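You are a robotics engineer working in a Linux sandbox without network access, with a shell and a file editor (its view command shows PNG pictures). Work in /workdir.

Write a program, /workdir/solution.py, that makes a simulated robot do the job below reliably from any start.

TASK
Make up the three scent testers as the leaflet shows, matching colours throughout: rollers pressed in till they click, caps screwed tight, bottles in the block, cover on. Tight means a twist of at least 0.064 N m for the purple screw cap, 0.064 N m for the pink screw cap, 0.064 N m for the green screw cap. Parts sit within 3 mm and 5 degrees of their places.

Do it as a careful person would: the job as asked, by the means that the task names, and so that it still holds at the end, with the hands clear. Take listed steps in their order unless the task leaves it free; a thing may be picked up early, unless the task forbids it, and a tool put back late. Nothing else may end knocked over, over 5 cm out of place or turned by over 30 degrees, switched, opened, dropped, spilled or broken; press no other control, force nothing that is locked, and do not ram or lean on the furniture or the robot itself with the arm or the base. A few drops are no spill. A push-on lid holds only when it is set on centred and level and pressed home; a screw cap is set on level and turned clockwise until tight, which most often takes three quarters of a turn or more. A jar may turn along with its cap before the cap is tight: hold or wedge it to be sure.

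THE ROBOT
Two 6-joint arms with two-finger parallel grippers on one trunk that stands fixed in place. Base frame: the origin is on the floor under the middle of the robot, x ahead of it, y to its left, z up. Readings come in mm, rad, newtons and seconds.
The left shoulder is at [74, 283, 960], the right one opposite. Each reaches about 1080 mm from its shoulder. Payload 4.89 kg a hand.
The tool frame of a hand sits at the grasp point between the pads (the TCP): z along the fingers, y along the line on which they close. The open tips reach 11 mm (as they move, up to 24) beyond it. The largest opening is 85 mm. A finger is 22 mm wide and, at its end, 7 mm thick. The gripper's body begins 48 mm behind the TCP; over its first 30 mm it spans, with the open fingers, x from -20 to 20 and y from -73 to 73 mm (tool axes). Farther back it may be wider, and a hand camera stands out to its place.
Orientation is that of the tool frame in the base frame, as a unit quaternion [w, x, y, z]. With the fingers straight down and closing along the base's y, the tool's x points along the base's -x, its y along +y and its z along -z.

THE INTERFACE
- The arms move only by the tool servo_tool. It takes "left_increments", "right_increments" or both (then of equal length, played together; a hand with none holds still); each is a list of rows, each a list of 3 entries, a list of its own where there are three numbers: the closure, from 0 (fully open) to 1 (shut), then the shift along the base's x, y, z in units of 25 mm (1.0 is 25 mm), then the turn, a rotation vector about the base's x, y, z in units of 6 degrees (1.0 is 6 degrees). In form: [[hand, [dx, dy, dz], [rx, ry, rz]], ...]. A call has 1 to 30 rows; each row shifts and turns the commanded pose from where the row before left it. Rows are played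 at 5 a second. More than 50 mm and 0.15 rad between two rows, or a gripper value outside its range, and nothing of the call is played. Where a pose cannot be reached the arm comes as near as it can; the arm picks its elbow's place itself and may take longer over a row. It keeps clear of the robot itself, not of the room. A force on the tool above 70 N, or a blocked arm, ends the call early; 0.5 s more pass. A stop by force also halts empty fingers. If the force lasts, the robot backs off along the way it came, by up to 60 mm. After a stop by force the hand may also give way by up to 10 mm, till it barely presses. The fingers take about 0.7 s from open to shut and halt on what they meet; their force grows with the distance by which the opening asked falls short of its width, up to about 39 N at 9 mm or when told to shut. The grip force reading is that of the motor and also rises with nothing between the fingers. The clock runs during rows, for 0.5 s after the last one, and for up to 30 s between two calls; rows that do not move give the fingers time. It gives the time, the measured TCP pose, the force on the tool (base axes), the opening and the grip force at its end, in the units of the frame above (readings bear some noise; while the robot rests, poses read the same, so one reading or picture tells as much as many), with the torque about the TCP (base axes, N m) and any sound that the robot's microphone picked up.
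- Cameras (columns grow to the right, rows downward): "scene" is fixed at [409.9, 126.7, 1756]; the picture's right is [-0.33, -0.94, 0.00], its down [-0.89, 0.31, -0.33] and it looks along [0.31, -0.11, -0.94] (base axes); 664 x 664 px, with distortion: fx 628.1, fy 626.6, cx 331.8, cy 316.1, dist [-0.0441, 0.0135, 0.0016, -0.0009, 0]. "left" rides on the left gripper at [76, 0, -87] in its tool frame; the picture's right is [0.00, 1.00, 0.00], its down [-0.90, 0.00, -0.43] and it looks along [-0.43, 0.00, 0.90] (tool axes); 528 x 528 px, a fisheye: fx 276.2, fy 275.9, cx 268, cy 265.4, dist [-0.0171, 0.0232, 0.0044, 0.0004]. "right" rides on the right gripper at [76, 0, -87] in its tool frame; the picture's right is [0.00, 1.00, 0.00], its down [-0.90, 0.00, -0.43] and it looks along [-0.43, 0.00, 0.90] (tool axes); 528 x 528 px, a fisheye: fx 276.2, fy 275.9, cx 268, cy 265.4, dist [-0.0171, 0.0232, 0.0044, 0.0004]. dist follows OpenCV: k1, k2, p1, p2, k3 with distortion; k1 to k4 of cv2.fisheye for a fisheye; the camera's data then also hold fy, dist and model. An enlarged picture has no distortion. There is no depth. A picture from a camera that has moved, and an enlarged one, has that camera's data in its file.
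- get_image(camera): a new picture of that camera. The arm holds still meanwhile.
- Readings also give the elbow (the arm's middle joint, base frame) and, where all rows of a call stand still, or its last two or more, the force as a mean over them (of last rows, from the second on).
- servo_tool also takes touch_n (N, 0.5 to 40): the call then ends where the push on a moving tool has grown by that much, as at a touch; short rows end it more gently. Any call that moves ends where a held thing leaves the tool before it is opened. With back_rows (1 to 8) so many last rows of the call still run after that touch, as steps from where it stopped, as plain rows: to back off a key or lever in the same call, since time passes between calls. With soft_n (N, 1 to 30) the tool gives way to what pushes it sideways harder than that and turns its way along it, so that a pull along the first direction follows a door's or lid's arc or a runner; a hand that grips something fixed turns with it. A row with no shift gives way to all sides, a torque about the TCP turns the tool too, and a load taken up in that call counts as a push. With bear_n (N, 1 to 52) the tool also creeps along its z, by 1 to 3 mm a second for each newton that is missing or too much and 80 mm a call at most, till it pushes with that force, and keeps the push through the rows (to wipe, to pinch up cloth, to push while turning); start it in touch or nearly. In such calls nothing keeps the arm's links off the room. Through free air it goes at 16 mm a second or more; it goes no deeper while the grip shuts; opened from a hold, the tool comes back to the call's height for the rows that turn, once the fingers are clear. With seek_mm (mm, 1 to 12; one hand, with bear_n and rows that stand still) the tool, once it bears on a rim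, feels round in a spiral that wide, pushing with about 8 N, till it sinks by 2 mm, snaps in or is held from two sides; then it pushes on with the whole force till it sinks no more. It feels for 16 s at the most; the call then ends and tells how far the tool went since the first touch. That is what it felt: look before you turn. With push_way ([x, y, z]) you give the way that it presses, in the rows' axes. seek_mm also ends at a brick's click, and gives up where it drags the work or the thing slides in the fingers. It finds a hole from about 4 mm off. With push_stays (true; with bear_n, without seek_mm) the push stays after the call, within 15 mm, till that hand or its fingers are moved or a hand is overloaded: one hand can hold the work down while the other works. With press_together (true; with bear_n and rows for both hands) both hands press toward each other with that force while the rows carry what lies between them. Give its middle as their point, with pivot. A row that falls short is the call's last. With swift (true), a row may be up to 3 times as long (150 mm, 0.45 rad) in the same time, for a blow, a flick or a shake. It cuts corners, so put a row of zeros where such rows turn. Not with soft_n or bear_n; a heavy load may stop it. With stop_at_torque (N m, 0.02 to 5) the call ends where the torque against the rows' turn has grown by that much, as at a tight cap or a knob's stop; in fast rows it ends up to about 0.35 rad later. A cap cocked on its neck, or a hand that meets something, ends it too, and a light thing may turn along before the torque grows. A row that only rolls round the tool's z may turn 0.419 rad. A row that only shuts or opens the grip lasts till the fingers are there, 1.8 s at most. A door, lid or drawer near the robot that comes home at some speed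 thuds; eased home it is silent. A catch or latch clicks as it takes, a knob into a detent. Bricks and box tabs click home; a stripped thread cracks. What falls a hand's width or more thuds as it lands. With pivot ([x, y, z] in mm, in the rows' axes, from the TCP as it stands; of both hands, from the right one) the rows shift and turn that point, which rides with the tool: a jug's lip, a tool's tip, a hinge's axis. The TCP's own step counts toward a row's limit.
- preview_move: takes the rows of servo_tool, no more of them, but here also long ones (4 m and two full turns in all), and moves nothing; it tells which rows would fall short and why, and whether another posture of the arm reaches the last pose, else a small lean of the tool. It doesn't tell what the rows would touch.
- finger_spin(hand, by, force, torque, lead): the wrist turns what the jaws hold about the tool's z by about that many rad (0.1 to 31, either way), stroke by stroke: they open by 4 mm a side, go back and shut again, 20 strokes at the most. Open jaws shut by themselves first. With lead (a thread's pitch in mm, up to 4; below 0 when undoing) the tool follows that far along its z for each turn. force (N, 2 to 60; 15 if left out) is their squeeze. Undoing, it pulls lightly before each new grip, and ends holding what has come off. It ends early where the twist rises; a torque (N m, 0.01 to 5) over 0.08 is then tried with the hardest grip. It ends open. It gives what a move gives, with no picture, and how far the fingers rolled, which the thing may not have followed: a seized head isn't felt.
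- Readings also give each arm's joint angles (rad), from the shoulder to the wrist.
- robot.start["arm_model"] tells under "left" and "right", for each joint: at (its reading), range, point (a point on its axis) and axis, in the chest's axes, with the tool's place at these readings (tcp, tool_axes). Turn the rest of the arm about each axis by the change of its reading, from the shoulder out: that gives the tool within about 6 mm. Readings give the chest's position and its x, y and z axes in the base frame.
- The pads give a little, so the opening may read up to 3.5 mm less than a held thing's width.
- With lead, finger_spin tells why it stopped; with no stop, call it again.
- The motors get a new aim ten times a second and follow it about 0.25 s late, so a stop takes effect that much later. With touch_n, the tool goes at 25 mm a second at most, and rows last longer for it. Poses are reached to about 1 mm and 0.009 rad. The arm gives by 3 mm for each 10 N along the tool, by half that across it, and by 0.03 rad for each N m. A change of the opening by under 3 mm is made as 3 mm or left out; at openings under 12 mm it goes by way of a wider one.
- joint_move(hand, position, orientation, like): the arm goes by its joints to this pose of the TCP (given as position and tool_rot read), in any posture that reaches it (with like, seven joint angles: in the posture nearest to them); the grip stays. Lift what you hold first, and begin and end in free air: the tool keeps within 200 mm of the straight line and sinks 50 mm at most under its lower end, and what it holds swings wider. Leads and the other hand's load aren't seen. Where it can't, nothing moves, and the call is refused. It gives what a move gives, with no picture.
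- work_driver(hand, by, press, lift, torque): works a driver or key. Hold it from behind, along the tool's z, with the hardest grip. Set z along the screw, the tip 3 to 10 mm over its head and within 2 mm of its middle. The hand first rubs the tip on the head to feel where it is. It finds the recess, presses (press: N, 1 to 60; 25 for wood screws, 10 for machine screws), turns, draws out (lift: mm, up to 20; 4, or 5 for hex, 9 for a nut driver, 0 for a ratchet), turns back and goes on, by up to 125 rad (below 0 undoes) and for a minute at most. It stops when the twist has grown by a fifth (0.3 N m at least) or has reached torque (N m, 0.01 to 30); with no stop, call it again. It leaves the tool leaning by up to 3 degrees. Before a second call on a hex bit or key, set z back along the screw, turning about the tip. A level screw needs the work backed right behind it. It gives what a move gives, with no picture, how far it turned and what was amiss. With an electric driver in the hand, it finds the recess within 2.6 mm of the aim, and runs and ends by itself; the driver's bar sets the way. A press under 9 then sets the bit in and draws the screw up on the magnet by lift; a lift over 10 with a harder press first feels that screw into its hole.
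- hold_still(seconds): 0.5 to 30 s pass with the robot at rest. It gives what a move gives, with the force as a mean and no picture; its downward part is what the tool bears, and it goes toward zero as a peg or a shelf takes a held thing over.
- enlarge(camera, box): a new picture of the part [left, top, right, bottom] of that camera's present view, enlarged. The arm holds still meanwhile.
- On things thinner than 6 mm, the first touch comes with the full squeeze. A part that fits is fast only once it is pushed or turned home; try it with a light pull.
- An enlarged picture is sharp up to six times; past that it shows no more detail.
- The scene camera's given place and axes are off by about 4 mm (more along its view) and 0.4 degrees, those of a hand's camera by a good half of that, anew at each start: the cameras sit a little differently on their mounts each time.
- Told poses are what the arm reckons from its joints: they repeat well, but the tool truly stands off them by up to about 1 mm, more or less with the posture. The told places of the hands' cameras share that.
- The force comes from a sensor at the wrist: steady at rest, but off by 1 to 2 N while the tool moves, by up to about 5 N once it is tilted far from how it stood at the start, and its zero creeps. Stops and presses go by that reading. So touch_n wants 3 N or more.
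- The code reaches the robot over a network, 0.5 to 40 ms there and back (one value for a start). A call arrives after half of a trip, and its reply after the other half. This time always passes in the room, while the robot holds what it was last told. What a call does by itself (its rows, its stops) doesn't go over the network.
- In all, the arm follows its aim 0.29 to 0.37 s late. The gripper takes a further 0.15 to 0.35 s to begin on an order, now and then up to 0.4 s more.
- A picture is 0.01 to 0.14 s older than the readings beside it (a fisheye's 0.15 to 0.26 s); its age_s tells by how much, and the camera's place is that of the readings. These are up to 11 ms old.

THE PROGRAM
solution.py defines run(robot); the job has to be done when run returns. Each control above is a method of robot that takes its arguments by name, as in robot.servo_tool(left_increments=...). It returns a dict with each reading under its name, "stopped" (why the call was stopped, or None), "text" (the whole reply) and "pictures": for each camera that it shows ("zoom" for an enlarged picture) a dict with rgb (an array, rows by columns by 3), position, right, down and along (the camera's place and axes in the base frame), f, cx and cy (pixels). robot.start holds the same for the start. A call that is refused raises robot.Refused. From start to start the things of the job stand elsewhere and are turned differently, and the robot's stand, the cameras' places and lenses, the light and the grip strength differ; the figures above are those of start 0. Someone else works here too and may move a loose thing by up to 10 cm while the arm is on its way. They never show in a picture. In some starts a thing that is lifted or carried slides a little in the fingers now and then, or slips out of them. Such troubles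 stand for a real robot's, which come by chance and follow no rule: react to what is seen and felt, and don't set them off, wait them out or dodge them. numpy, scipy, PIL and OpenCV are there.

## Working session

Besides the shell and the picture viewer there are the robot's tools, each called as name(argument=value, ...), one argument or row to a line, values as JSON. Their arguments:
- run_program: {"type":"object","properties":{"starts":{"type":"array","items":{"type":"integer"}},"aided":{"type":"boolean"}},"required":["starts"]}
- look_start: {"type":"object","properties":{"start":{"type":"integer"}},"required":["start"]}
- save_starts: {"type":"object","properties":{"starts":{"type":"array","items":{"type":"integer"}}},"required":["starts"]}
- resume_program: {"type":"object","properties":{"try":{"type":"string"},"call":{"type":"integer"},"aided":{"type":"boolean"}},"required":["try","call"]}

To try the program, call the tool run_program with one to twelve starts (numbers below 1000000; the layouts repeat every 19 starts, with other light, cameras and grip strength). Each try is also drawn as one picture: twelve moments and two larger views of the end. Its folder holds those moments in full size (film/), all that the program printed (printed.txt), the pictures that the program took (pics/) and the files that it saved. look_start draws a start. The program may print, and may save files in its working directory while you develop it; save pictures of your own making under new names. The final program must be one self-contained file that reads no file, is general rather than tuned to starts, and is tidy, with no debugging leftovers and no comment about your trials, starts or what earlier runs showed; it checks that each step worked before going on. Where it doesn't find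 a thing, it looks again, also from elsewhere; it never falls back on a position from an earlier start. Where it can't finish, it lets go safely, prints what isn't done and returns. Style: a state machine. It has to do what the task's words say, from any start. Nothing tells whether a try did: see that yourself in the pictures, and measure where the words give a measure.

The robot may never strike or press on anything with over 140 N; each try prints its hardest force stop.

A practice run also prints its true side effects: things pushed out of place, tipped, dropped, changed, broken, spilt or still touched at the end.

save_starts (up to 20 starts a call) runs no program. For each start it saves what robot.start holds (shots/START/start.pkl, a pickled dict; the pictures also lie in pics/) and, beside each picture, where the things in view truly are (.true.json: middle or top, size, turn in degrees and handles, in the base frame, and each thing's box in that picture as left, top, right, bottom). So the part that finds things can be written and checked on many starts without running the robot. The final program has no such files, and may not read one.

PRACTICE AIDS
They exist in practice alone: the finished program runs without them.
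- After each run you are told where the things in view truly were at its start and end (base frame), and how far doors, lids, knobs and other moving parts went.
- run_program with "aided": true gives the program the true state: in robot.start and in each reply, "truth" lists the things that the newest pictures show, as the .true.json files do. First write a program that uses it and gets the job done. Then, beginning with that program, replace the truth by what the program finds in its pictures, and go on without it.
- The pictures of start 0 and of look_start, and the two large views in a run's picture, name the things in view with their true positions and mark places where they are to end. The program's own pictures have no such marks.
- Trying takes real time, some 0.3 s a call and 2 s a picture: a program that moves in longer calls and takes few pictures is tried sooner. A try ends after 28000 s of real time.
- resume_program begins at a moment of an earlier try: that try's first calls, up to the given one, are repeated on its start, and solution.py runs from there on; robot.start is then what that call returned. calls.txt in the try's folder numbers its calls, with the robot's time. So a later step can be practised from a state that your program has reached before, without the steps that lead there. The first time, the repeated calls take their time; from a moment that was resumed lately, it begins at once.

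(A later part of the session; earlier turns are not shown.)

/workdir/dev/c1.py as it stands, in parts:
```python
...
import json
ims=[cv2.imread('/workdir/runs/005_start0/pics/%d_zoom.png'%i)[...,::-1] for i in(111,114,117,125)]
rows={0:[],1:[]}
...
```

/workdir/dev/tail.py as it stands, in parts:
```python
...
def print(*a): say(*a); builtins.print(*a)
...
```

run_program(
  starts=[100,101,102,103,104,105,106,107,108,109],
  aided=false,
)

```text
start 100: the program ran to its end; ended at 944 s after 497 calls; force stops 0; side effects: none; picture: runs/034_start100/film.png
truly, at the start (base frame, mm): tester block middle [688.0, -32.0, 765.0], turned -123.0 degrees; purple tester bottle middle [697.0, 225.0, 779.0], turned -170.0 degrees; pink tester bottle middle [647.0, 220.0, 779.0], turned 48.0 degrees; green tester bottle middle [789.0, -81.0, 779.0], turned 39.0 degrees; clear cover middle [830.0, 219.0, 789.0], turned -21.0 degrees; purple roller middle [673.0, -297.0, 757.0], turned 73.0 degrees; purple screw cap middle [670.0, -217.0, 761.0], turned -117.0 degrees; pink roller middle [763.0, -367.0, 757.0], turned -145.0 degrees; pink screw cap middle [713.0, -143.0, 761.0], turned -150.0 degrees; green roller middle [638.0, -388.0, 757.0], turned -41.0 degrees; green screw cap middle [826.0, -379.0, 761.0], turned 47.0 degrees; roller rack middle [800.0, -240.0, 756.0], turned -90.0 degrees
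truly, at the end (base frame, mm): tester block middle [687.0, -31.0, 765.0], turned -123.0 degrees; purple tester bottle middle [710.0, 4.0, 787.0], turned 86.0 degrees; pink tester bottle middle [687.0, -31.0, 787.0], turned -107.0 degrees; green tester bottle middle [664.0, -66.0, 787.0], turned -101.0 degrees; clear cover middle [688.0, -31.0, 805.0], turned 57.0 degrees; purple roller middle [710.0, 4.0, 820.0], turned 178.0 degrees; purple screw cap middle [710.0, 4.0, 820.0], turned 118.0 degrees; pink roller middle [687.0, -31.0, 820.0], turned 169.0 degrees; pink screw cap middle [687.0, -31.0, 820.0], turned 102.0 degrees; green roller middle [664.0, -66.0, 820.0], turned 168.0 degrees; green screw cap middle [664.0, -66.0, 820.0], turned -82.0 degrees
Trouble: the green cap is not where it was
The three testers are made up.

start 101: the program ran to its end; ended at 986 s after 521 calls; force stops 0; side effects: none; picture: runs/034_start101/film.png
truly, at the start (base frame, mm): tester block middle [889.0, 61.0, 765.0], turned 93.0 degrees; purple tester bottle middle [803.0, 40.0, 779.0], turned 84.0 degrees; pink tester bottle middle [780.0, 154.0, 779.0], turned -8.0 degrees; green tester bottle middle [748.0, 38.0, 779.0], turned 90.0 degrees; clear cover middle [906.0, 339.0, 789.0], turned -176.0 degrees; purple roller middle [754.0, -36.0, 757.0], turned -82.0 degrees; purple screw cap middle [850.0, -55.0, 761.0], turned -124.0 degrees; pink roller middle [803.0, -18.0, 757.0], turned 176.0 degrees; pink screw cap middle [768.0, -157.0, 761.0], turned 19.0 degrees; green roller middle [807.0, 95.0, 757.0], turned -8.0 degrees; green screw cap middle [791.0, -274.0, 761.0], turned 133.0 degrees; roller rack middle [900.0, -190.0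, 756.0], turned -90.0 degrees
truly, at the end (base frame, mm): tester block middle [866.0, 85.0, 765.0], turned 93.0 degrees; purple tester bottle middle [868.0, 44.0, 787.0], turned -23.0 degrees; pink tester bottle middle [866.0, 85.0, 787.0], turned -155.0 degrees; green tester bottle middle [864.0, 128.0, 787.0], turned -40.0 degrees; clear cover middle [867.0, 85.0, 805.0], turned 93.0 degrees; purple roller middle [868.0, 44.0, 820.0], turned 167.0 degrees; purple screw cap middle [868.0, 44.0, 820.0], turned -1.0 degrees; pink screw cap middle [866.0, 85.0, 820.0], turned -26.0 degrees; green roller middle [864.0, 128.0, 820.0], turned -39.0 degrees; green screw cap middle [864.0, 128.0, 820.0], turned -42.0 degrees
truly, parts that move: spray button slides from 0 (shut) to 4 (open) mm: -0 at the start, -0 to -0 on the way, -0 at the end
The three testers are made up.

start 102: the program ran to its end; ended at 851 s after 459 calls; force stops 0; side effects: none; picture: runs/034_start102/film.png
truly, at the start (base frame, mm): tester block middle [795.0, -8.0, 765.0], turned -86.0 degrees; purple tester bottle middle [676.0, 299.0, 779.0], turned -71.0 degrees; pink tester bottle middle [712.0, 189.0, 779.0], turned -120.0 degrees; green tester bottle middle [667.0, -80.0, 779.0], turned 56.0 degrees; clear cover middle [768.0, 360.0, 789.0], turned 91.0 degrees; purple roller middle [687.0, -189.0, 757.0], turned -160.0 degrees; purple screw cap middle [680.0, -132.0, 761.0], turned 29.0 degrees; pink roller middle [799.0, 131.0, 757.0], turned 141.0 degrees; pink screw cap middle [677.0, -246.0, 761.0], turned 6.0 degrees; green roller middle [733.0, -201.0, 757.0], turned -77.0 degrees; green screw cap middle [720.0, 112.0, 761.0], turned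 -17.0 degrees; roller rack middle [800.0, -190.0, 756.0], turned -90.0 degrees; metal sheet middle [1029.0, -338.0, 751.0], turned -93.0 degrees
truly, at the end (base frame, mm): tester block middle [797.0, -8.0, 765.0], turned -87.0 degrees; purple tester bottle middle [794.0, 34.0, 787.0], turned 141.0 degrees; pink tester bottle middle [797.0, -8.0, 787.0], turned 82.0 degrees; green tester bottle middle [799.0, -49.0, 787.0], turned -69.0 degrees; clear cover middle [798.0, -8.0, 805.0], turned -87.0 degrees; purple roller middle [794.0, 34.0, 820.0], turned 124.0 degrees; purple screw cap middle [794.0, 34.0, 820.0], turned 156.0 degrees; pink roller middle [797.0, -8.0, 820.0], turned 134.0 degrees; pink screw cap middle [797.0, -8.0, 820.0], turned -47.0 degrees; green roller middle [799.0, -49.0, 820.0], turned 143.0 degrees; green screw cap middle [799.0, -49.0, 820.0], turned -38.0 degrees
truly, parts that move: spray button slides from 0 (shut) to 4 (open) mm: -0 at the start, -0 to -0 on the way, -0 at the end
The three testers are made up.

start 103: the program ran to its end; ended at 880 s after 476 calls; force stops 0; side effects: none; picture: runs/034_start103/film.png
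truly, at the start (base frame, mm): tester block middle [842.0, 140.0, 765.0], turned 20.0 degrees; purple tester bottle middle [832.0, -12.0, 779.0], turned -161.0 degrees; pink tester bottle middle [784.0, 283.0, 779.0], turned 134.0 degrees; green tester bottle middle [719.0, 175.0, 779.0], turned 69.0 degrees; clear cover middle [832.0, 469.0, 789.0], turned 13.0 degrees; purple roller middle [740.0, -165.0, 757.0], turned 38.0 degrees; purple screw cap middle [733.0, 43.0, 761.0], turned 66.0 degrees; pink roller middle [851.0, 301.0, 757.0], turned -150.0 degrees; pink screw cap middle [831.0, -129.0, 761.0], turned 35.0 degrees; green roller middle [821.0, -74.0, 757.0], turned 103.0 degrees; green screw cap middle [789.0, 231.0, 761.0], turned 72.0 degrees; roller rack middle [900.0, -90.0, 756.0], turned -90.0 degrees
truly, at the end (base frame, mm): tester block middle [845.0, 139.0, 765.0], turned 19.0 degrees; purple tester bottle middle [805.0, 126.0, 787.0], turned 75.0 degrees; pink tester bottle middle [845.0, 140.0, 787.0], turned -5.0 degrees; green tester bottle middle [885.0, 152.0, 787.0], turned -42.0 degrees; clear cover middle [846.0, 139.0, 805.0], turned 19.0 degrees; purple roller middle [805.0, 126.0, 820.0], turned 151.0 degrees; purple screw cap middle [805.0, 126.0, 820.0], turned -156.0 degrees; pink roller middle [845.0, 140.0, 820.0], turned -54.0 degrees; pink screw cap middle [845.0, 140.0, 820.0], turned -114.0 degrees; green roller middle [885.0, 152.0, 820.0], turned -25.0 degrees; green screw cap middle [885.0, 152.0, 820.0], turned 154.0 degrees
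truly, parts that move: spray button slides from 0 (shut) to 4 (open) mm: -0 at the start, -0 to -0 on the way, -0 at the end
The three testers are made up.

start 104: the program ran to its end; ended at 831 s after 456 calls; force stops 0; side effects: none; picture: runs/034_start104/film.png
truly, at the start (base frame, mm): tester block middle [825.0, 130.0, 765.0], turned 99.0 degrees; purple tester bottle middle [748.0, -22.0, 779.0], turned -177.0 degrees; pink tester bottle middle [794.0, -2.0, 779.0], turned 65.0 degrees; green tester bottle middle [858.0, -51.0, 779.0], turned -45.0 degrees; clear cover middle [771.0, 272.0, 789.0], turned 20.0 degrees; purple roller middle [747.0, -89.0, 757.0], turned -44.0 degrees; purple screw cap middle [727.0, -299.0, 761.0], turned -111.0 degrees; pink roller middle [705.0, -404.0, 757.0], turned -47.0 degrees; pink screw cap middle [799.0, -68.0, 761.0], turned 27.0 degrees; green roller middle [679.0, -231.0, 757.0], turned -95.0 degrees; green screw cap middle [712.0, 51.0, 761.0], turned 47.0 degrees; roller rack middle [850.0, -240.0, 756.0], turned -90.0 degrees
truly, at the end (base frame, mm): tester block middle [826.0, 129.0, 765.0], turned 98.0 degrees; purple tester bottle middle [832.0, 87.0, 787.0], turned 57.0 degrees; pink tester bottle middle [825.0, 129.0, 787.0], turned -84.0 degrees; green tester bottle middle [820.0, 171.0, 787.0], turned 78.0 degrees; clear cover middle [827.0, 129.0, 805.0], turned -82.0 degrees; purple roller middle [832.0, 87.0, 820.0], turned 163.0 degrees; purple screw cap middle [832.0, 87.0, 820.0], turned -14.0 degrees; pink roller middle [825.0, 129.0, 820.0], turned 145.0 degrees; pink screw cap middle [825.0, 129.0, 820.0], turned -37.0 degrees; green roller middle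 [820.0, 171.0, 820.0], turned 162.0 degrees; green screw cap middle [820.0, 171.0, 820.0], turned 122.0 degrees
The three testers are made up.

start 105: the program ran to its end; ended at 988 s after 555 calls; force stops 0; side effects: none; picture: runs/034_start105/film.png
truly, at the start (base frame, mm): tester block middle [883.0, 47.0, 765.0], turned 80.0 degrees; purple tester bottle middle [809.0, 101.0, 779.0], turned -2.0 degrees; pink tester bottle middle [807.0, 197.0, 779.0], turned 10.0 degrees; green tester bottle middle [876.0, 158.0, 779.0], turned -62.0 degrees; clear cover middle [896.0, 309.0, 789.0], turned 26.0 degrees; purple roller middle [947.0, -87.0, 757.0], turned 156.0 degrees; purple screw cap middle [960.0, -289.0, 761.0], turned -72.0 degrees; pink roller middle [820.0, -131.0, 757.0], turned -174.0 degrees; pink screw cap middle [804.0, -193.0, 761.0], turned 141.0 degrees; green roller middle [896.0, -255.0, 757.0], turned 173.0 degrees; green screw cap middle [956.0, 14.0, 761.0], turned -36.0 degrees
truly, at the end (base frame, mm): tester block middle [864.0, 49.0, 765.0], turned 69.0 degrees; purple tester bottle middle [849.0, 10.0, 787.0], turned -131.0 degrees; pink tester bottle middle [864.0, 49.0, 787.0], turned -88.0 degrees; green tester bottle middle [879.0, 88.0, 787.0], turned -155.0 degrees; clear cover middle [865.0, 49.0, 805.0], turned 69.0 degrees; purple roller middle [849.0, 10.0, 820.0], turned -178.0 degrees; purple screw cap middle [849.0, 10.0, 820.0], turned -26.0 degrees; pink roller middle [864.0, 49.0, 820.0], turned 50.0 degrees; pink screw cap middle [864.0, 49.0, 820.0], turned -51.0 degrees; green roller middle [879.0, 88.0, 820.0], turned 48.0 degrees; green screw cap middle [879.0, 88.0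, 820.0], turned 140.0 degrees
truly, parts that move: spray button slides from 0 (shut) to 4 (open) mm: -0 at the start, -0 to -0 on the way, -0 at the end
Trouble: the purple roller is not where it was
The three testers are made up.

start 106: the program ran to its end; ended at 805 s after 455 calls; force stops 0; side effects: none; picture: runs/034_start106/film.png
truly, at the start (base frame, mm): tester block middle [841.0, 126.0, 765.0], turned -65.0 degrees; purple tester bottle middle [748.0, 209.0, 779.0], turned -175.0 degrees; pink tester bottle middle [734.0, 322.0, 779.0], turned -141.0 degrees; green tester bottle middle [871.0, 520.0, 779.0], turned -45.0 degrees; clear cover middle [824.0, 307.0, 789.0], turned -89.0 degrees; purple roller middle [877.0, 14.0, 757.0], turned 71.0 degrees; purple screw cap middle [836.0, -105.0, 761.0], turned -27.0 degrees; pink roller middle [749.0, -226.0, 757.0], turned 178.0 degrees; pink screw cap middle [756.0, -143.0, 761.0], turned -18.0 degrees; green roller middle [797.0, -15.0, 757.0], turned -150.0 degrees; green screw cap middle [714.0, 28.0, 761.0], turned 118.0 degrees
truly, at the end (base frame, mm): tester block middle [841.0, 126.0, 765.0], turned -65.0 degrees; purple tester bottle middle [824.0, 164.0, 787.0], turned 64.0 degrees; pink tester bottle middle [841.0, 126.0, 787.0], turned 70.0 degrees; green tester bottle middle [859.0, 88.0, 787.0], turned 172.0 degrees; clear cover middle [842.0, 126.0, 805.0], turned 115.0 degrees; purple roller middle [824.0, 164.0, 820.0], turned 75.0 degrees; purple screw cap middle [824.0, 164.0, 820.0], turned 139.0 degrees; pink roller middle [841.0, 126.0, 820.0], turned 62.0 degrees; pink screw cap middle [841.0, 126.0, 820.0], turned 162.0 degrees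; green roller middle [859.0, 88.0, 820.0], turned 170.0 degrees; green screw cap middle [859.0, 88.0, 820.0], turned -15.0 degrees
truly, parts that move: spray button slides from 0 (shut) to 4 (open) mm: -0 at the start, -0 to -0 on the way, -0 at the end
The three testers are made up.

start 107: the program ran to its end; ended at 1550 s after 979 calls; force stops 0; side effects: none; picture: runs/034_start107/film.png
truly, at the start (base frame, mm): tester block middle [753.0, -33.0, 765.0], turned 176.0 degrees; purple tester bottle middle [671.0, 51.0, 779.0], turned 15.0 degrees; pink tester bottle middle [794.0, 127.0, 779.0], turned -86.0 degrees; green tester bottle middle [683.0, 173.0, 779.0], turned -164.0 degrees; clear cover middle [726.0, 258.0, 789.0], turned -22.0 degrees; purple roller middle [794.0, -314.0, 757.0], turned -10.0 degrees; purple screw cap middle [669.0, -237.0, 761.0], turned -177.0 degrees; pink roller middle [835.0, -226.0, 757.0], turned -122.0 degrees; pink screw cap middle [649.0, -128.0, 761.0], turned -104.0 degrees; green roller middle [647.0, -12.0, 757.0], turned -118.0 degrees; green screw cap middle [740.0, 67.0, 761.0], turned -91.0 degrees; roller rack middle [800.0, -190.0, 756.0], turned -90.0 degrees
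truly, at the end (base frame, mm): tester block middle [753.0, -33.0, 765.0], turned 176.0 degrees; purple tester bottle middle [794.0, -39.0, 798.0], turned -156.0 degrees; pink tester bottle middle [753.0, -33.0, 787.0], turned -101.0 degrees; green tester bottle middle [711.0, -30.0, 787.0], turned -180.0 degrees; clear cover middle [726.0, 258.0, 789.0], turned -22.0 degrees; purple roller middle [792.0, -45.0, 830.0], turned 130.0 degrees; purple screw cap middle [792.0, -45.0, 831.0], turned -39.0 degrees; pink roller middle [753.0, -33.0, 820.0], turned -90.0 degrees; pink screw cap middle [649.0, -128.0, 761.0], turned -104.0 degrees; green roller middle [711.0, -30.0, 820.0], turned -61.0 degrees; green screw cap middle [740.0, 67.0, 761.0], turned -91.0 degrees
Trouble: the purple cap slipped out of the fingers
Trouble: the purple bottle slipped out of the fingers
Trouble: the purple bottle slipped out of the fingers
Trouble: the block is not where it was
Trouble: the purple bottle is not where it was
Trouble: not found: purple bottle
Trouble: not found: purple bottle
Trouble: there is no way to handle the purple bottle
Trouble: the fingers met something on their way to the purple bottle
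Trouble: the fingers met something on their way to the purple bottle
Trouble: the fingers met something on their way to the purple bottle
Trouble: the fingers met something on their way to the purple bottle
Trouble: the fingers met something on their way to the purple bottle
Trouble: the fingers met something on their way to the purple bottle
Trouble: the fingers met something on their way to the purple bottle
Trouble: the fingers met something on their way to the purple bottle
Trouble: the fingers met something on their way to the purple bottle
Trouble: the fingers met something on their way to the purple bottle
Trouble: the fingers met something on their way to the purple bottle
Trouble: the fingers met something on their way to the purple bottle
Not done: cover, purple bottle, pink bottle, green bottle, pink cap, green cap

start 108: the program ran to its end; ended at 855 s after 476 calls; force stops 0; side effects: none; picture: runs/034_start108/film.png
truly, at the start (base frame, mm): tester block middle [805.0, 137.0, 765.0], turned -80.0 degrees; purple tester bottle middle [696.0, 129.0, 779.0], turned -33.0 degrees; pink tester bottle middle [737.0, 247.0, 779.0], turned 54.0 degrees; green tester bottle middle [670.0, 260.0, 779.0], turned 5.0 degrees; clear cover middle [801.0, 363.0, 789.0], turned -51.0 degrees; purple roller middle [723.0, 62.0, 757.0], turned -174.0 degrees; purple screw cap middle [736.0, 13.0, 761.0], turned -7.0 degrees; pink roller middle [738.0, 113.0, 757.0], turned -100.0 degrees; pink screw cap middle [873.0, -205.0, 761.0], turned 121.0 degrees; green roller middle [780.0, -164.0, 757.0], turned 5.0 degrees; green screw cap middle [746.0, -269.0, 761.0], turned -67.0 degrees; roller rack middle [850.0, -90.0, 756.0],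 turned -90.0 degrees
truly, at the end (base frame, mm): tester block middle [806.0, 138.0, 765.0], turned -80.0 degrees; purple tester bottle middle [799.0, 179.0, 787.0], turned -150.0 degrees; pink tester bottle middle [806.0, 138.0, 787.0], turned -106.0 degrees; green tester bottle middle [813.0, 97.0, 787.0], turned -127.0 degrees; clear cover middle [807.0, 138.0, 805.0], turned -80.0 degrees; purple roller middle [799.0, 179.0, 820.0], turned 23.0 degrees; purple screw cap middle [799.0, 179.0, 820.0], turned 171.0 degrees; pink screw cap middle [806.0, 138.0, 820.0], turned -31.0 degrees; green roller middle [813.0, 97.0, 820.0], turned 171.0 degrees; green screw cap middle [813.0, 97.0, 820.0], turned -23.0 degrees
The three testers are made up.

start 109: the program ran to its end; ended at 1015 s after 535 calls; force stops 0; side effects: none; picture: runs/034_start109/film.png
truly, at the start (base frame, mm): tester block middle [824.0, -66.0, 765.0], turned 108.0 degrees; purple tester bottle middle [733.0, 116.0, 779.0], turned 173.0 degrees; pink tester bottle middle [842.0, 261.0, 779.0], turned 64.0 degrees; green tester bottle middle [740.0, 260.0, 779.0], turned 143.0 degrees; clear cover middle [825.0, 120.0, 789.0], turned -123.0 degrees; purple roller middle [691.0, -176.0, 757.0], turned 95.0 degrees; purple screw cap middle [770.0, -275.0, 761.0], turned 47.0 degrees; pink roller middle [702.0, -108.0, 757.0], turned 14.0 degrees; pink screw cap middle [734.0, -439.0, 761.0], turned 179.0 degrees; green roller middle [680.0, -303.0, 757.0], turned 87.0 degrees; green screw cap middle [731.0, -359.0, 761.0], turned -57.0 degrees; roller rack middle [850.0, -290.0, 756.0], turned -90.0 degrees
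truly, at the end (base frame, mm): tester block middle [825.0, -66.0, 765.0], turned 108.0 degrees; purple tester bottle middle [838.0, -106.0, 787.0], turned 24.0 degrees; pink tester bottle middle [825.0, -67.0, 787.0], turned 25.0 degrees; green tester bottle middle [812.0, -26.0, 787.0], turned -14.0 degrees; clear cover middle [825.0, -67.0, 805.0], turned -73.0 degrees; purple roller middle [838.0, -106.0, 820.0], turned 149.0 degrees; purple screw cap middle [838.0, -106.0, 820.0], turned -18.0 degrees; pink roller middle [825.0, -67.0, 820.0], turned 165.0 degrees; pink screw cap middle [825.0, -67.0, 820.0], turned -5.0 degrees; green roller middle [812.0, -26.0, 820.0], turned 151.0 degrees; green screw cap middle [812.0, -26.0, 820.0], turned -28.0 degrees
truly, parts that move: spray button slides from 0 (shut) to 4 (open) mm: -0 at the start, -0 to -0 on the way, -0 at the end
Trouble: the purple cap slipped out of the fingers
The three testers are made up.
```

View /workdir/runs/034_start107/film.png

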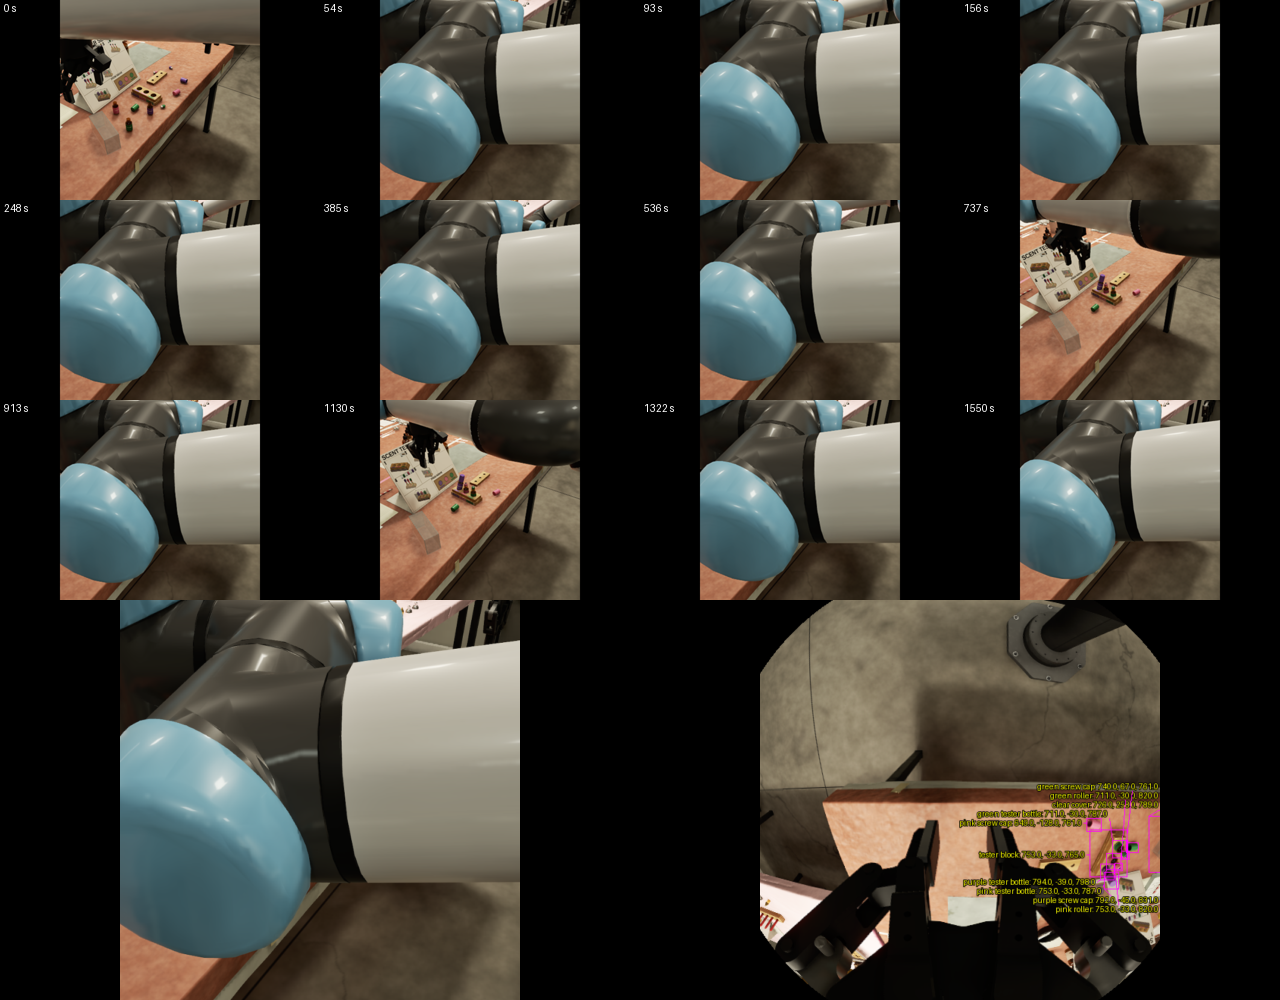

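```bash
cd /workdir && cp solution.py /workdir/dev/final_034.py; ls runs/034_start107; wc -l runs/034_start107/calls.txt; head -5 runs/034_start107/calls.txt | cut -c1-300; cat runs/034_start107/printed.txt | head -30; ls runs/034_start107/pics | wc -l; cat dev/tail.py; cat dev/pv.py
```

```text
calls.txt
film
film.png
pics
printed.txt
solution.py
979 runs/034_start107/calls.txt
1 1.3 s servo_tool
2 2.5 s servo_tool
3 5.4 s servo_tool
4 7.8 s servo_tool
5 7.8 s enlarge
Trouble: the purple cap slipped out of the fingers
Trouble: the purple bottle slipped out of the fingers
Trouble: the purple bottle slipped out of the fingers
Trouble: the block is not where it was
Trouble: the purple bottle is not where it was
Trouble: not found: purple bottle
Trouble: not found: purple bottle
Trouble: there is no way to handle the purple bottle
Trouble: the fingers met something on their way to the purple bottle
Trouble: the fingers met something on their way to the purple bottle
Trouble: the fingers met something on their way to the purple bottle
Trouble: the fingers met something on their way to the purple bottle
Trouble: the fingers met something on their way to the purple bottle
Trouble: the fingers met something on their way to the purple bottle
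Trouble: the fingers met something on their way to the purple bottle
Trouble: the fingers met something on their way to the purple bottle
Trouble: the fingers met something on their way to the purple bottle
Trouble: the fingers met something on their way to the purple bottle
Trouble: the fingers met something on their way to the purple bottle
Trouble: the fingers met something on their way to the purple bottle
Not done: cover, purple bottle, pink bottle, green bottle, pink cap, green cap
808


# ================================================================ development aids
import pickle, time, builtins
np.set_printoptions(precision=1, suppress=True, linewidth=220)
NAMES={'bottle':'%s tester bottle','cap':'%s screw cap','roller':'%s roller','block':'tester block','cover':'clear cover','rack':'roller rack'}
_fe=fit_edges
def fit_edges(m,s,r):
    x,sh=_fe(m,s,r); Dev.share=sh; return x,sh
_tb=trace_block
def trace_block(v,b):
    Dev.share=-1; return _tb(v,b)
class Dev:
    truth={}; fresh=set(); clock=0; calls=0; job=None; shots=[]; tag=''
def tname(t): return NAMES[t.kind]%t.colour if t.colour else NAMES[t.kind]
LOG=[]
def say(*a): LOG.append(' '.join(map(str,('%4.0f #%d'%(Dev.clock,Dev.calls),*a))))
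def print(*a): say(*a); builtins.print(*a)
class Spy:
    def __init__(s,r): s.r=r; s.start=r.start; s.Refused=r.Refused; s.note(r.start)
    def note(s,r):
        Dev.clock=r.get('clock',Dev.clock)
        if r.get('pictures') and r.get('truth') is not None:
            Dev.fresh={t['name'] for t in r['truth']}
            for t in r['truth']:
                old=Dev.truth.get(t['name']); Dev.truth[t['name']]=t
                th=Dev.job and next((x for x in Dev.job.world.things if tname(x)==t['name']),None)
                if old and th and th.base is None and np.linalg.norm(np.subtract(old['centre'],t['centre']))>8 and (th.pose is None or np.linalg.norm(th.middle-t['centre'])>8):
                    say('   ** truth moved',t['name'],old['centre'],'->',t['centre'],t['yaw'],t['tilt'])
        return r
    def servo_tool(s,**k):
        r=s.note(s.r.servo_tool(**k)); Dev.calls+=1
        ex=[l for l in r['text'].split('\n') if l and not l.startswith(('clock','left_','right_','chest','left joints','right joints'))]
        h='left' if 'left_increments' in k else 'right'
        ex=[e for e in ex if not e.startswith('hardest')]
        if any('leant' in e for e in ex): builtins.print(Dev.calls,ex)
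        if ex : say('   !!',['touch' if 'as was asked' in e else e[:200] for e in ex],r[h+'_position'],r[h+'_force'])
        return r
    def enlarge(s,**k):
        Dev.calls+=1; return s.note(s.r.enlarge(**k))
def err(t):
    T=Dev.truth.get(tname(t))
    if not T or tname(t) not in Dev.fresh or t.pose is None: return ''
    if t.lying: y=wrap(bearing(t.pose.R[:,2])+np.pi*(t.kind=='cap')-T['yaw']*DEG)/DEG
    elif t.colour: y=0
    else: y=(wrap(bearing(t.pose.R[:,0])-T['yaw']*DEG)/DEG+90)%180-90
    return 'err %s %.0f tilt %s'%(t.middle-T['centre'],y,T['tilt'])
def keep(tag,view,things,arm):
    Dev.shots.append(dict(tag=tag,call=Dev.calls,png=cv2.imencode('.jpg',view.rgb,[1,97])[1],f=view.f,centre=view.centre,camera=(view.camera.p,view.camera.R),clear=np.packbits(view.clear),
        hand=(arm.pose.p,arm.pose.R,arm.width),things=[(t.kind,t.colour,t.pose and (t.pose.p,t.pose.R),isinstance(t.base,Thing) and str(t.base)) for t in things],truth={n:Dev.truth[n] for n in Dev.fresh}))
_view=Arm.view
def view(arm,w):
    Dev.view=_view(arm,w); Dev.arm=arm; return Dev.view
Arm.view=view
def wrapm(name,after=None,before=None):
    f=getattr(Job,name,None)
    if not f: return
    def g(job,*a,**k):
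        if before: before(job,*a)
        r=None
        try:
            r=f(job,*a,**k); return r
        finally:
            if after: after(job,r,*a)
    setattr(Job,name,g)
def a_block(job,r,arm,goal):
    b=job.world.block; keep('block',Dev.view,b.group(),arm)
    say('  block',b.pose.p[:2],'%.1f'%(bearing(b.pose.R[:,0])/DEG),'z %.1f'%(b.pose.p[2]-750),err(b)[:-7],'%.2f'%Dev.share)
def a_loose(job,r,arm,t):
    keep('loose',Dev.view,t.group(),arm); say('  hover',t,err(t),{k[:2]:round(float(v),2) for k,v in Dev.view.agreement([t]).items()},end_contrast(Dev.view,t) if t.kind=='cap' else '')
def a_search(job,r):
    say('searched; missing',[str(t) for t in job.missing])
    for t in job.world.things:
        T=Dev.truth.get(tname(t))
        if T and t.pose and t.base is None:
            Dev.fresh.add(tname(t)); e=err(t)
            if np.linalg.norm((t.middle-T['centre'])[:2])>3 or abs(float(e.split()[-3]))>12: say('      ',t,e)
def a_lower(job,r,arm,goal,depth):
    say('  lowered',arm.pose.p-goal.p,'F',arm.force)
def b_lower(job,arm,goal,depth):
    held(arm,'held')
def held(arm,tag):
    t=arm.load; v=arm.look(t.middle,50 if t.colour else 110); keep(tag,v,t.group(),arm)
    T=Dev.truth.get(tname(t)); say('  '+tag,err(t),'tool',T and arm.pose.R.T@(T['centre']-t.middle),'w',arm.width,'F',arm.force)
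wrapm('deliver',before=lambda job:held(job.holder,'lifted'))
wrapm('sight_block',a_block); wrapm('sight_loose',a_loose); wrapm('search',a_search); wrapm('lower',a_lower,b_lower)
wrapm('scan',lambda job,r,arm:None)
wrapm('survey',lambda job,r:say('survey',job.world.edge,job.world.leaflet and job.world.leaflet.p))
wrapm('calibrate',lambda job,r:say('calibrated',[(a.mount.p-CAMERA.p,turn_between(CAMERA.R,a.mount.R)/DEG) for a in job.arms]))
wrapm('fetch',before=lambda job:say('FETCH',job.plan.thing,job.plan.arm.name,job.plan.grip.lean,"endwise"*(job.plan.grip.attitude[0]!=0)+str(job.plan.grip.aside or ''),'%.0f'%job.plan.score,'' if job.plan.seat.base else 'to rest %s'%job.plan.seat.offset.p))
wrapm('grasp',lambda job,r,arm,goal,*a:say('  grasp',arm.width,arm.pose.p-goal.p))
wrapm('press',lambda job,r,t:say('PRESSED',t))
wrapm('screw',lambda job,r,t:say('SCREWED',t,t.offset.p))
wrapm('tighten',lambda job,r:say('TIGHTENED'))
_play=Arm.play
def play(arm,steps,**k):
    r=_play(arm,steps,**k)
    if 'bear_n' in k: say('   bore',k['bear_n'],'z %.1f'%arm.pose.p[2],arm.force,arm.twist)
    Dev.tw.append(arm.twist); return r
Dev.tw=[]; Arm.play=play
wrapm('twist',lambda job,r,*a:say('  twist',r,Dev.tw),lambda job,*a:Dev.tw.clear())
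_init=Job.__init__
def init(job,robot): _init(job,robot); Dev.job=job
Job.__init__=init
_run=run; SETBACKS=7
def run(robot):
    t0=time.process_time()
    try: _run(Spy(robot))
    finally:
        say('cpu %.0f'%(time.process_time()-t0),Dev.job.setbacks); pickle.dump(Dev.shots,open('shots.pkl','wb')); open('log.txt','w').write('\n'.join(LOG)+'\n')
import sys,json,os; sys.path.insert(0,'/workdir/dev')
from sh import *
def pics(run,rng=None):
    d=glob.glob('/workdir/runs/%s*/pics'%run)[0]; out=[]
    for f in sorted(os.listdir(d)):
        if f.endswith('zoom.json') and (rng is None or int(f[:3]) in rng):
            j=json.load(open(d+'/'+f)); j['rgb']=cv2.imread(d+'/'+f[:-4]+'png')[...,::-1].copy()
            R=Rotation.from_matrix(np.column_stack([j[k] for k in('right','down','along')])).as_matrix()
            v=View(j,Pose(j['position'],R)); v.call=int(f[:3]); v.run=run; v.tag=''; v.things=[]; out.append(v)
    return out
if __name__=='__main__':
    save('/tmp/a.png',grid([show(v,False) for v in pics(sys.argv[1],eval(sys.argv[2]))],int(sys.argv[3]),int(sys.argv[4])))
```

```bash
cd /workdir && ls runs/034_start107/pics | grep png | sed 's/_zoom.png//' | tr '\n' ' ' | cut -c1-2500; echo; awk '$1>=290 && $1<=470' runs/034_start107/calls.txt | awk '{printf "%s:%s%s ",$1,$2,($4=="enlarge"?"E":"")}'
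```

```text
000_left.png 000_right.png 000_scene.png 006 009 013 015 018 019 022 023 026 027 028 029 030 031 032 033 034 035 036 037 038 039 040 041 042 043 044 045 046 047 049 050 054 055 056 057 058 059 061 062 063 065 069 070 073 074 080 090 1000 1001 1002 1003 1004 1006 1007 1010 1011 1014 1021 1023 1026 1027 1028 1029 1030 1032 1035 1038 104 113 127 136 149 160 171 183 201 211 222 233 250 259 271 282 285 303 315 316 317 318 319 320 321 322 323 324 326 329 330 331 332 333 334 335 336 337 338 340 344 345 349 367 377 388 410 422 424 427 428 429 430 431 432 433 434 436 439 440 444 454 455 456 457 458 459 460 461 462 463 465 466 469 470 471 472 477 480 481 482 483 484 486 487 490 491 493 496 497 500 503 505 508 509 513 518 519 520 521 522 523 525 526 529 530 531 533 536 537 538 540 543 544 546 550 551 553 555 556 557 560 561 563 564 566 569 570 572 573 575 578 579 582 583 585 588 589 590 591 592 593 595 596 599 600 601 603 606 607 608 610 613 614 617 620 621 623 625 628 629 631 632 634 637 638 640 641 642 644 648 649 651 652 654 657 658 659 660 661 663 664 667 668 669 671 674 675 676 678 681 682 684 688 689 691 693 694 695 698 699 701 702 704 707 708 710 711 712 714 715 716 717 718 719 721 722 726 727 728 730 733 734 736 739 740 742 745 746 750 758 759 760 761 763 764 767 768 772 778 780 783 784 785 786 787 789 792 797 804 806 809 811 814 815 816 817 818 820 823 824 829 835 837 840 841 842 843 844 846 849 853 861 863 866 867 868 869 870 872 875 878 884 886 889 891 894 895 896 897 898 900 904 905 908 915 917 920 921 922 923 924 926 929 932 938 940 943 944 945 946 947 950 953 957 964 966 969 970 971 973 976 977 978 979 980 981 982 983 985 988 989 994 

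290:441.1E 291:441.2E 292:441.3E 293:441.5E 294:441.6E 295:441.8E 296:441.9E 297:442.7E 298:442.8E 299:445.7 300:445.7E 301:449.7 302:453.4 303:453.4E 304:453.8E 305:457.0 306:460.7 307:465.6 308:465.6E 309:466.9 310:468.8 311:469.8 312:470.8 313:472.1 314:473.3 315:479.8 316:480.7 317:481.7 318:482.8 319:484.0 320:485.1 321:486.3 322:487.5 323:488.7 324:493.8 325:493.8E 326:495.1 327:497.0 328:498.0 329:499.1 330:500.5 331:501.7 332:508.5 333:510.2 334:510.2E 335:513.2 336:514.4 337:515.5 338:518.5 339:519.7 340:520.9 341:522.2 342:523.2 343:530.0 344:533.6 345:533.6E 346:535.8 347:537.3 348:538.3 349:539.3 350:540.6 351:545.8 352:547.1 353:548.3 354:555.1 355:559.1 356:560.5 357:561.6 358:562.6 359:564.1 360:569.3 361:571.0 362:572.2 363:573.4 364:579.5 365:579.5E 366:581.3 367:582.5 368:584.3 369:585.4 370:586.4 371:587.9 372:589.0 373:591.3 374:595.7 375:599.4 376:599.4E 377:602.3 378:602.3E 379:606.0 380:609.6 381:609.6E 382:609.6E 383:609.8E 384:610.0E 385:610.1E 386:610.2E 387:610.4E 388:611.4E 389:614.4 390:614.4E 391:618.4 392:622.1 393:622.1E 394:622.4E 395:624.6 396:627.9 397:627.9E 398:629.6 399:630.9 400:632.7 401:633.7 402:634.8 403:636.2 404:637.5 405:639.0 406:641.8 407:641.8E 408:641.9E 409:642.0E 410:642.1E 411:642.2E 412:643.3E 413:643.5E 414:643.6E 415:643.7E 416:643.8E 417:646.7 418:646.7E 419:647.1E 420:650.9 421:654.5 422:654.5E 423:654.5E 424:655.0E 425:655.2E 426:658.3 427:662.0 428:666.9 429:666.9E 430:669.2 431:672.5 432:672.5E 433:672.5E 434:672.6E 435:673.6E 436:673.6E 437:676.6 438:676.6E 439:676.9E 440:680.6 441:684.2 442:684.2E 443:684.6E 444:687.6 445:687.6E 446:691.3 447:695.0 448:695.0E 449:695.0E 450:698.0 451:698.0E 452:700.9 453:704.6 454:704.6E 455:707.5 456:707.5E 457:710.4 458:714.9 459:714.9E 460:714.9E 461:717.5 462:722.0 463:726.6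 464:726.6E 465:729.1 466:733.6 467:737.2 468:737.2E 469:737.3E 470:737.4E 
```

```bash
cd /workdir && python3 dev/pv.py 034_start107 "(349,367,377,388,410,422,424,427,428,429,439,440,444,454,455,456)" 4 320 && echo ok
```

```text
ok
```

View /tmp/a.png

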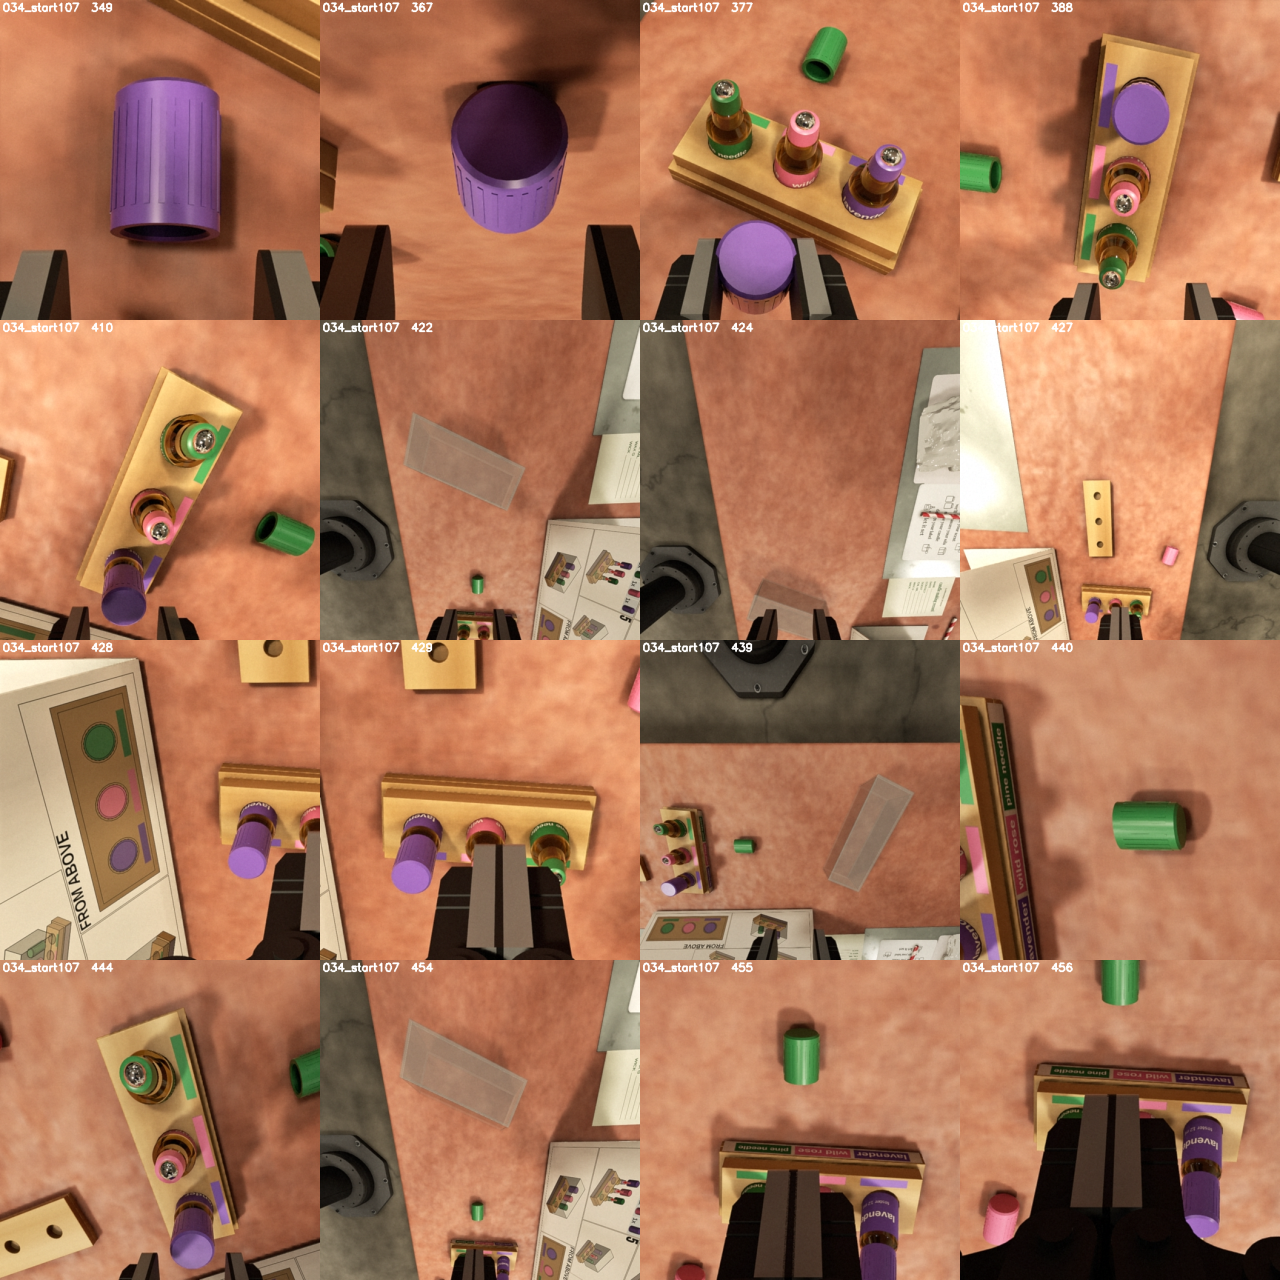

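```bash
cd /workdir && cat > solution.py <<'E'
def run(robot):
    s=robot.start
    print({k:s[k] for k in s if k.startswith('right_') and 'joint' not in k and 'elbow' not in k}, s.get('stopped'), s.get('heard'))
    print({k:s[k] for k in s if k in('left_position','left_grip_width','left_force')})
    for cam in ('scene','right','left'):
        r=robot.get_image(camera=cam)
        for t in r.get('truth',[]):
            if 'purple' in t['name'] or 'block' in t['name']: print(cam,t['name'],t['centre'],t['tilt'])
E
```

```text
(no output)
```

resume_program(
  try="034_start107",
  call=372,
  aided=true,
)

```text
start 107: the program ran to its end; ended at 589 s after 3 calls; force stops 0; side effects: none; picture: runs/035_start107/film.png
truly, at the start (base frame, mm): tester block middle [753.0, -33.0, 765.0], turned 176.0 degrees; purple tester bottle middle [671.0, 51.0, 779.0], turned 15.0 degrees; pink tester bottle middle [794.0, 127.0, 779.0], turned -86.0 degrees; green tester bottle middle [683.0, 173.0, 779.0], turned -164.0 degrees; clear cover middle [726.0, 258.0, 789.0], turned -22.0 degrees; purple roller middle [794.0, -314.0, 757.0], turned -10.0 degrees; purple screw cap middle [669.0, -237.0, 761.0], turned -177.0 degrees; pink roller middle [835.0, -226.0, 757.0], turned -122.0 degrees; pink screw cap middle [649.0, -128.0, 761.0], turned -104.0 degrees; green roller middle [647.0, -12.0, 757.0], turned -118.0 degrees; green screw cap middle [740.0, 67.0, 761.0], turned -91.0 degrees; roller rack middle [800.0, -190.0, 756.0], turned -90.0 degrees
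truly, at the end (base frame, mm): tester block middle [753.0, -33.0, 765.0], turned 176.0 degrees; purple tester bottle middle [794.0, -36.0, 787.0], turned -152.0 degrees; pink tester bottle middle [753.0, -33.0, 787.0], turned -101.0 degrees; green tester bottle middle [711.0, -30.0, 787.0], turned -180.0 degrees; clear cover middle [726.0, 258.0, 789.0], turned -22.0 degrees; purple screw cap middle [794.0, -36.0, 820.0], turned -36.0 degrees; pink roller middle [753.0, -33.0, 820.0], turned -90.0 degrees; pink screw cap middle [649.0, -128.0, 761.0], turned -104.0 degrees; green roller middle [711.0, -30.0, 820.0], turned -61.0 degrees; green screw cap middle [740.0, 67.0, 761.0], turned -91.0 degrees; leaflet middle [956.0, 26.0, 870.0], turned -89.0 degrees; roller rack middle [781.0, -189.0, 756.0], turned -89.0 degrees; candle jar middle [1089.0, -251.0, 798.0], turned -20.0 degrees; record card middle [998.0, 264.0, 751.0], turned -88.0 degrees; metal sheet middle [1029.0, -338.0, 751.0], turned -93.0 degrees
{'right_position': [795.6, -35.0, 881.8], 'right_tool_rot': [-0.002, -0.179, 0.984, 0.0], 'right_force': [-0.3, 0.6, -0.5], 'right_mean force': [-0.62, 0.49, -0.24], 'right_ft_torque': [-0.1, -0.04, 0.0], 'right_grip_width': 0.0, 'right_finger_force': 32.8} stopped in row 3 (right hand): the held thing left the tool; the commanded pose is now the measured one None
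{'left_position': [480.5, 449.9, 1049.7], 'left_force': [-0.2, 0.4, 0.0], 'left_grip_width': 24.8}
scene tester block [753.0, -33.0, 765.0] 0
scene purple tester bottle [794.0, -36.0, 787.0] 0
scene purple roller [794.0, -36.0, 820.0] 0
scene purple screw cap [794.0, -36.0, 820.0] 0
right tester block [753.0, -33.0, 765.0] 0
right purple tester bottle [794.0, -36.0, 787.0] 0
right purple roller [794.0, -36.0, 820.0] 0
right purple screw cap [794.0, -36.0, 820.0] 0
left tester block [753.0, -33.0, 765.0] 0
left purple tester bottle [794.0, -36.0, 787.0] 0
left purple screw cap [794.0, -36.0, 820.0] 0
```

resume_program(
  try="034_start107",
  call=404,
  aided=true,
)

```text
start 107: the program ran to its end; ended at 638 s after 3 calls; force stops 0; side effects: ts purple cap is still touched; picture: runs/036_start107/film.png
truly, at the start (base frame, mm): tester block middle [753.0, -33.0, 765.0], turned 176.0 degrees; purple tester bottle middle [671.0, 51.0, 779.0], turned 15.0 degrees; pink tester bottle middle [794.0, 127.0, 779.0], turned -86.0 degrees; green tester bottle middle [683.0, 173.0, 779.0], turned -164.0 degrees; clear cover middle [726.0, 258.0, 789.0], turned -22.0 degrees; purple roller middle [794.0, -314.0, 757.0], turned -10.0 degrees; purple screw cap middle [669.0, -237.0, 761.0], turned -177.0 degrees; pink roller middle [835.0, -226.0, 757.0], turned -122.0 degrees; pink screw cap middle [649.0, -128.0, 761.0], turned -104.0 degrees; green roller middle [647.0, -12.0, 757.0], turned -118.0 degrees; green screw cap middle [740.0, 67.0, 761.0], turned -91.0 degrees; roller rack middle [800.0, -190.0, 756.0], turned -90.0 degrees
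truly, at the end (base frame, mm): tester block middle [753.0, -33.0, 765.0], turned 176.0 degrees; purple tester bottle middle [795.0, -36.0, 820.0], turned -152.0 degrees; pink tester bottle middle [753.0, -33.0, 787.0], turned -101.0 degrees; green tester bottle middle [711.0, -30.0, 787.0], turned -180.0 degrees; clear cover middle [726.0, 258.0, 789.0], turned -22.0 degrees; purple screw cap middle [795.0, -36.0, 854.0], turned -36.0 degrees; pink roller middle [753.0, -33.0, 820.0], turned -90.0 degrees; pink screw cap middle [649.0, -128.0, 761.0], turned -104.0 degrees; green roller middle [711.0, -30.0, 820.0], turned -61.0 degrees; green screw cap middle [740.0, 67.0, 761.0], turned -91.0 degrees; leaflet middle [956.0, 26.0, 870.0], turned -89.0 degrees; roller rack middle [781.0, -189.0, 756.0], turned -89.0 degrees; candle jar middle [1089.0, -251.0, 798.0], turned -20.0 degrees; paper straw middle [1095.0, 166.0, 754.0], turned -92.0 degrees; record card middle [998.0, 264.0, 751.0], turned -88.0 degrees; dish with the black cherry strip middle [1168.0, -111.0, 765.0], turned -90.0 degrees
{'right_position': [480.4, -449.5, 1049.1], 'right_tool_rot': [0.003, -0.002, 1.0, 0.002], 'right_force': [0.1, 0.7, -0.4], 'right_mean force': [0.14, 0.71, -0.33], 'right_ft_torque': [-0.11, 0.01, 0.0], 'right_grip_width': 0.0, 'right_finger_force': 32.9} None None
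{'left_position': [794.9, -36.4, 881.9], 'left_force': [-0.2, 0.0, -0.5], 'left_grip_width': 22.0}
scene tester block [753.0, -33.0, 765.0] 0
scene purple tester bottle [794.0, -36.0, 820.0] 0
scene purple screw cap [795.0, -36.0, 854.0] 0
right tester block [753.0, -33.0, 765.0] 0
right purple tester bottle [794.0, -36.0, 820.0] 0
right purple screw cap [795.0, -36.0, 854.0] 0
left tester block [753.0, -33.0, 765.0] 0
left purple tester bottle [795.0, -36.0, 820.0] 0
left purple screw cap [795.0, -36.0, 854.0] 0
```

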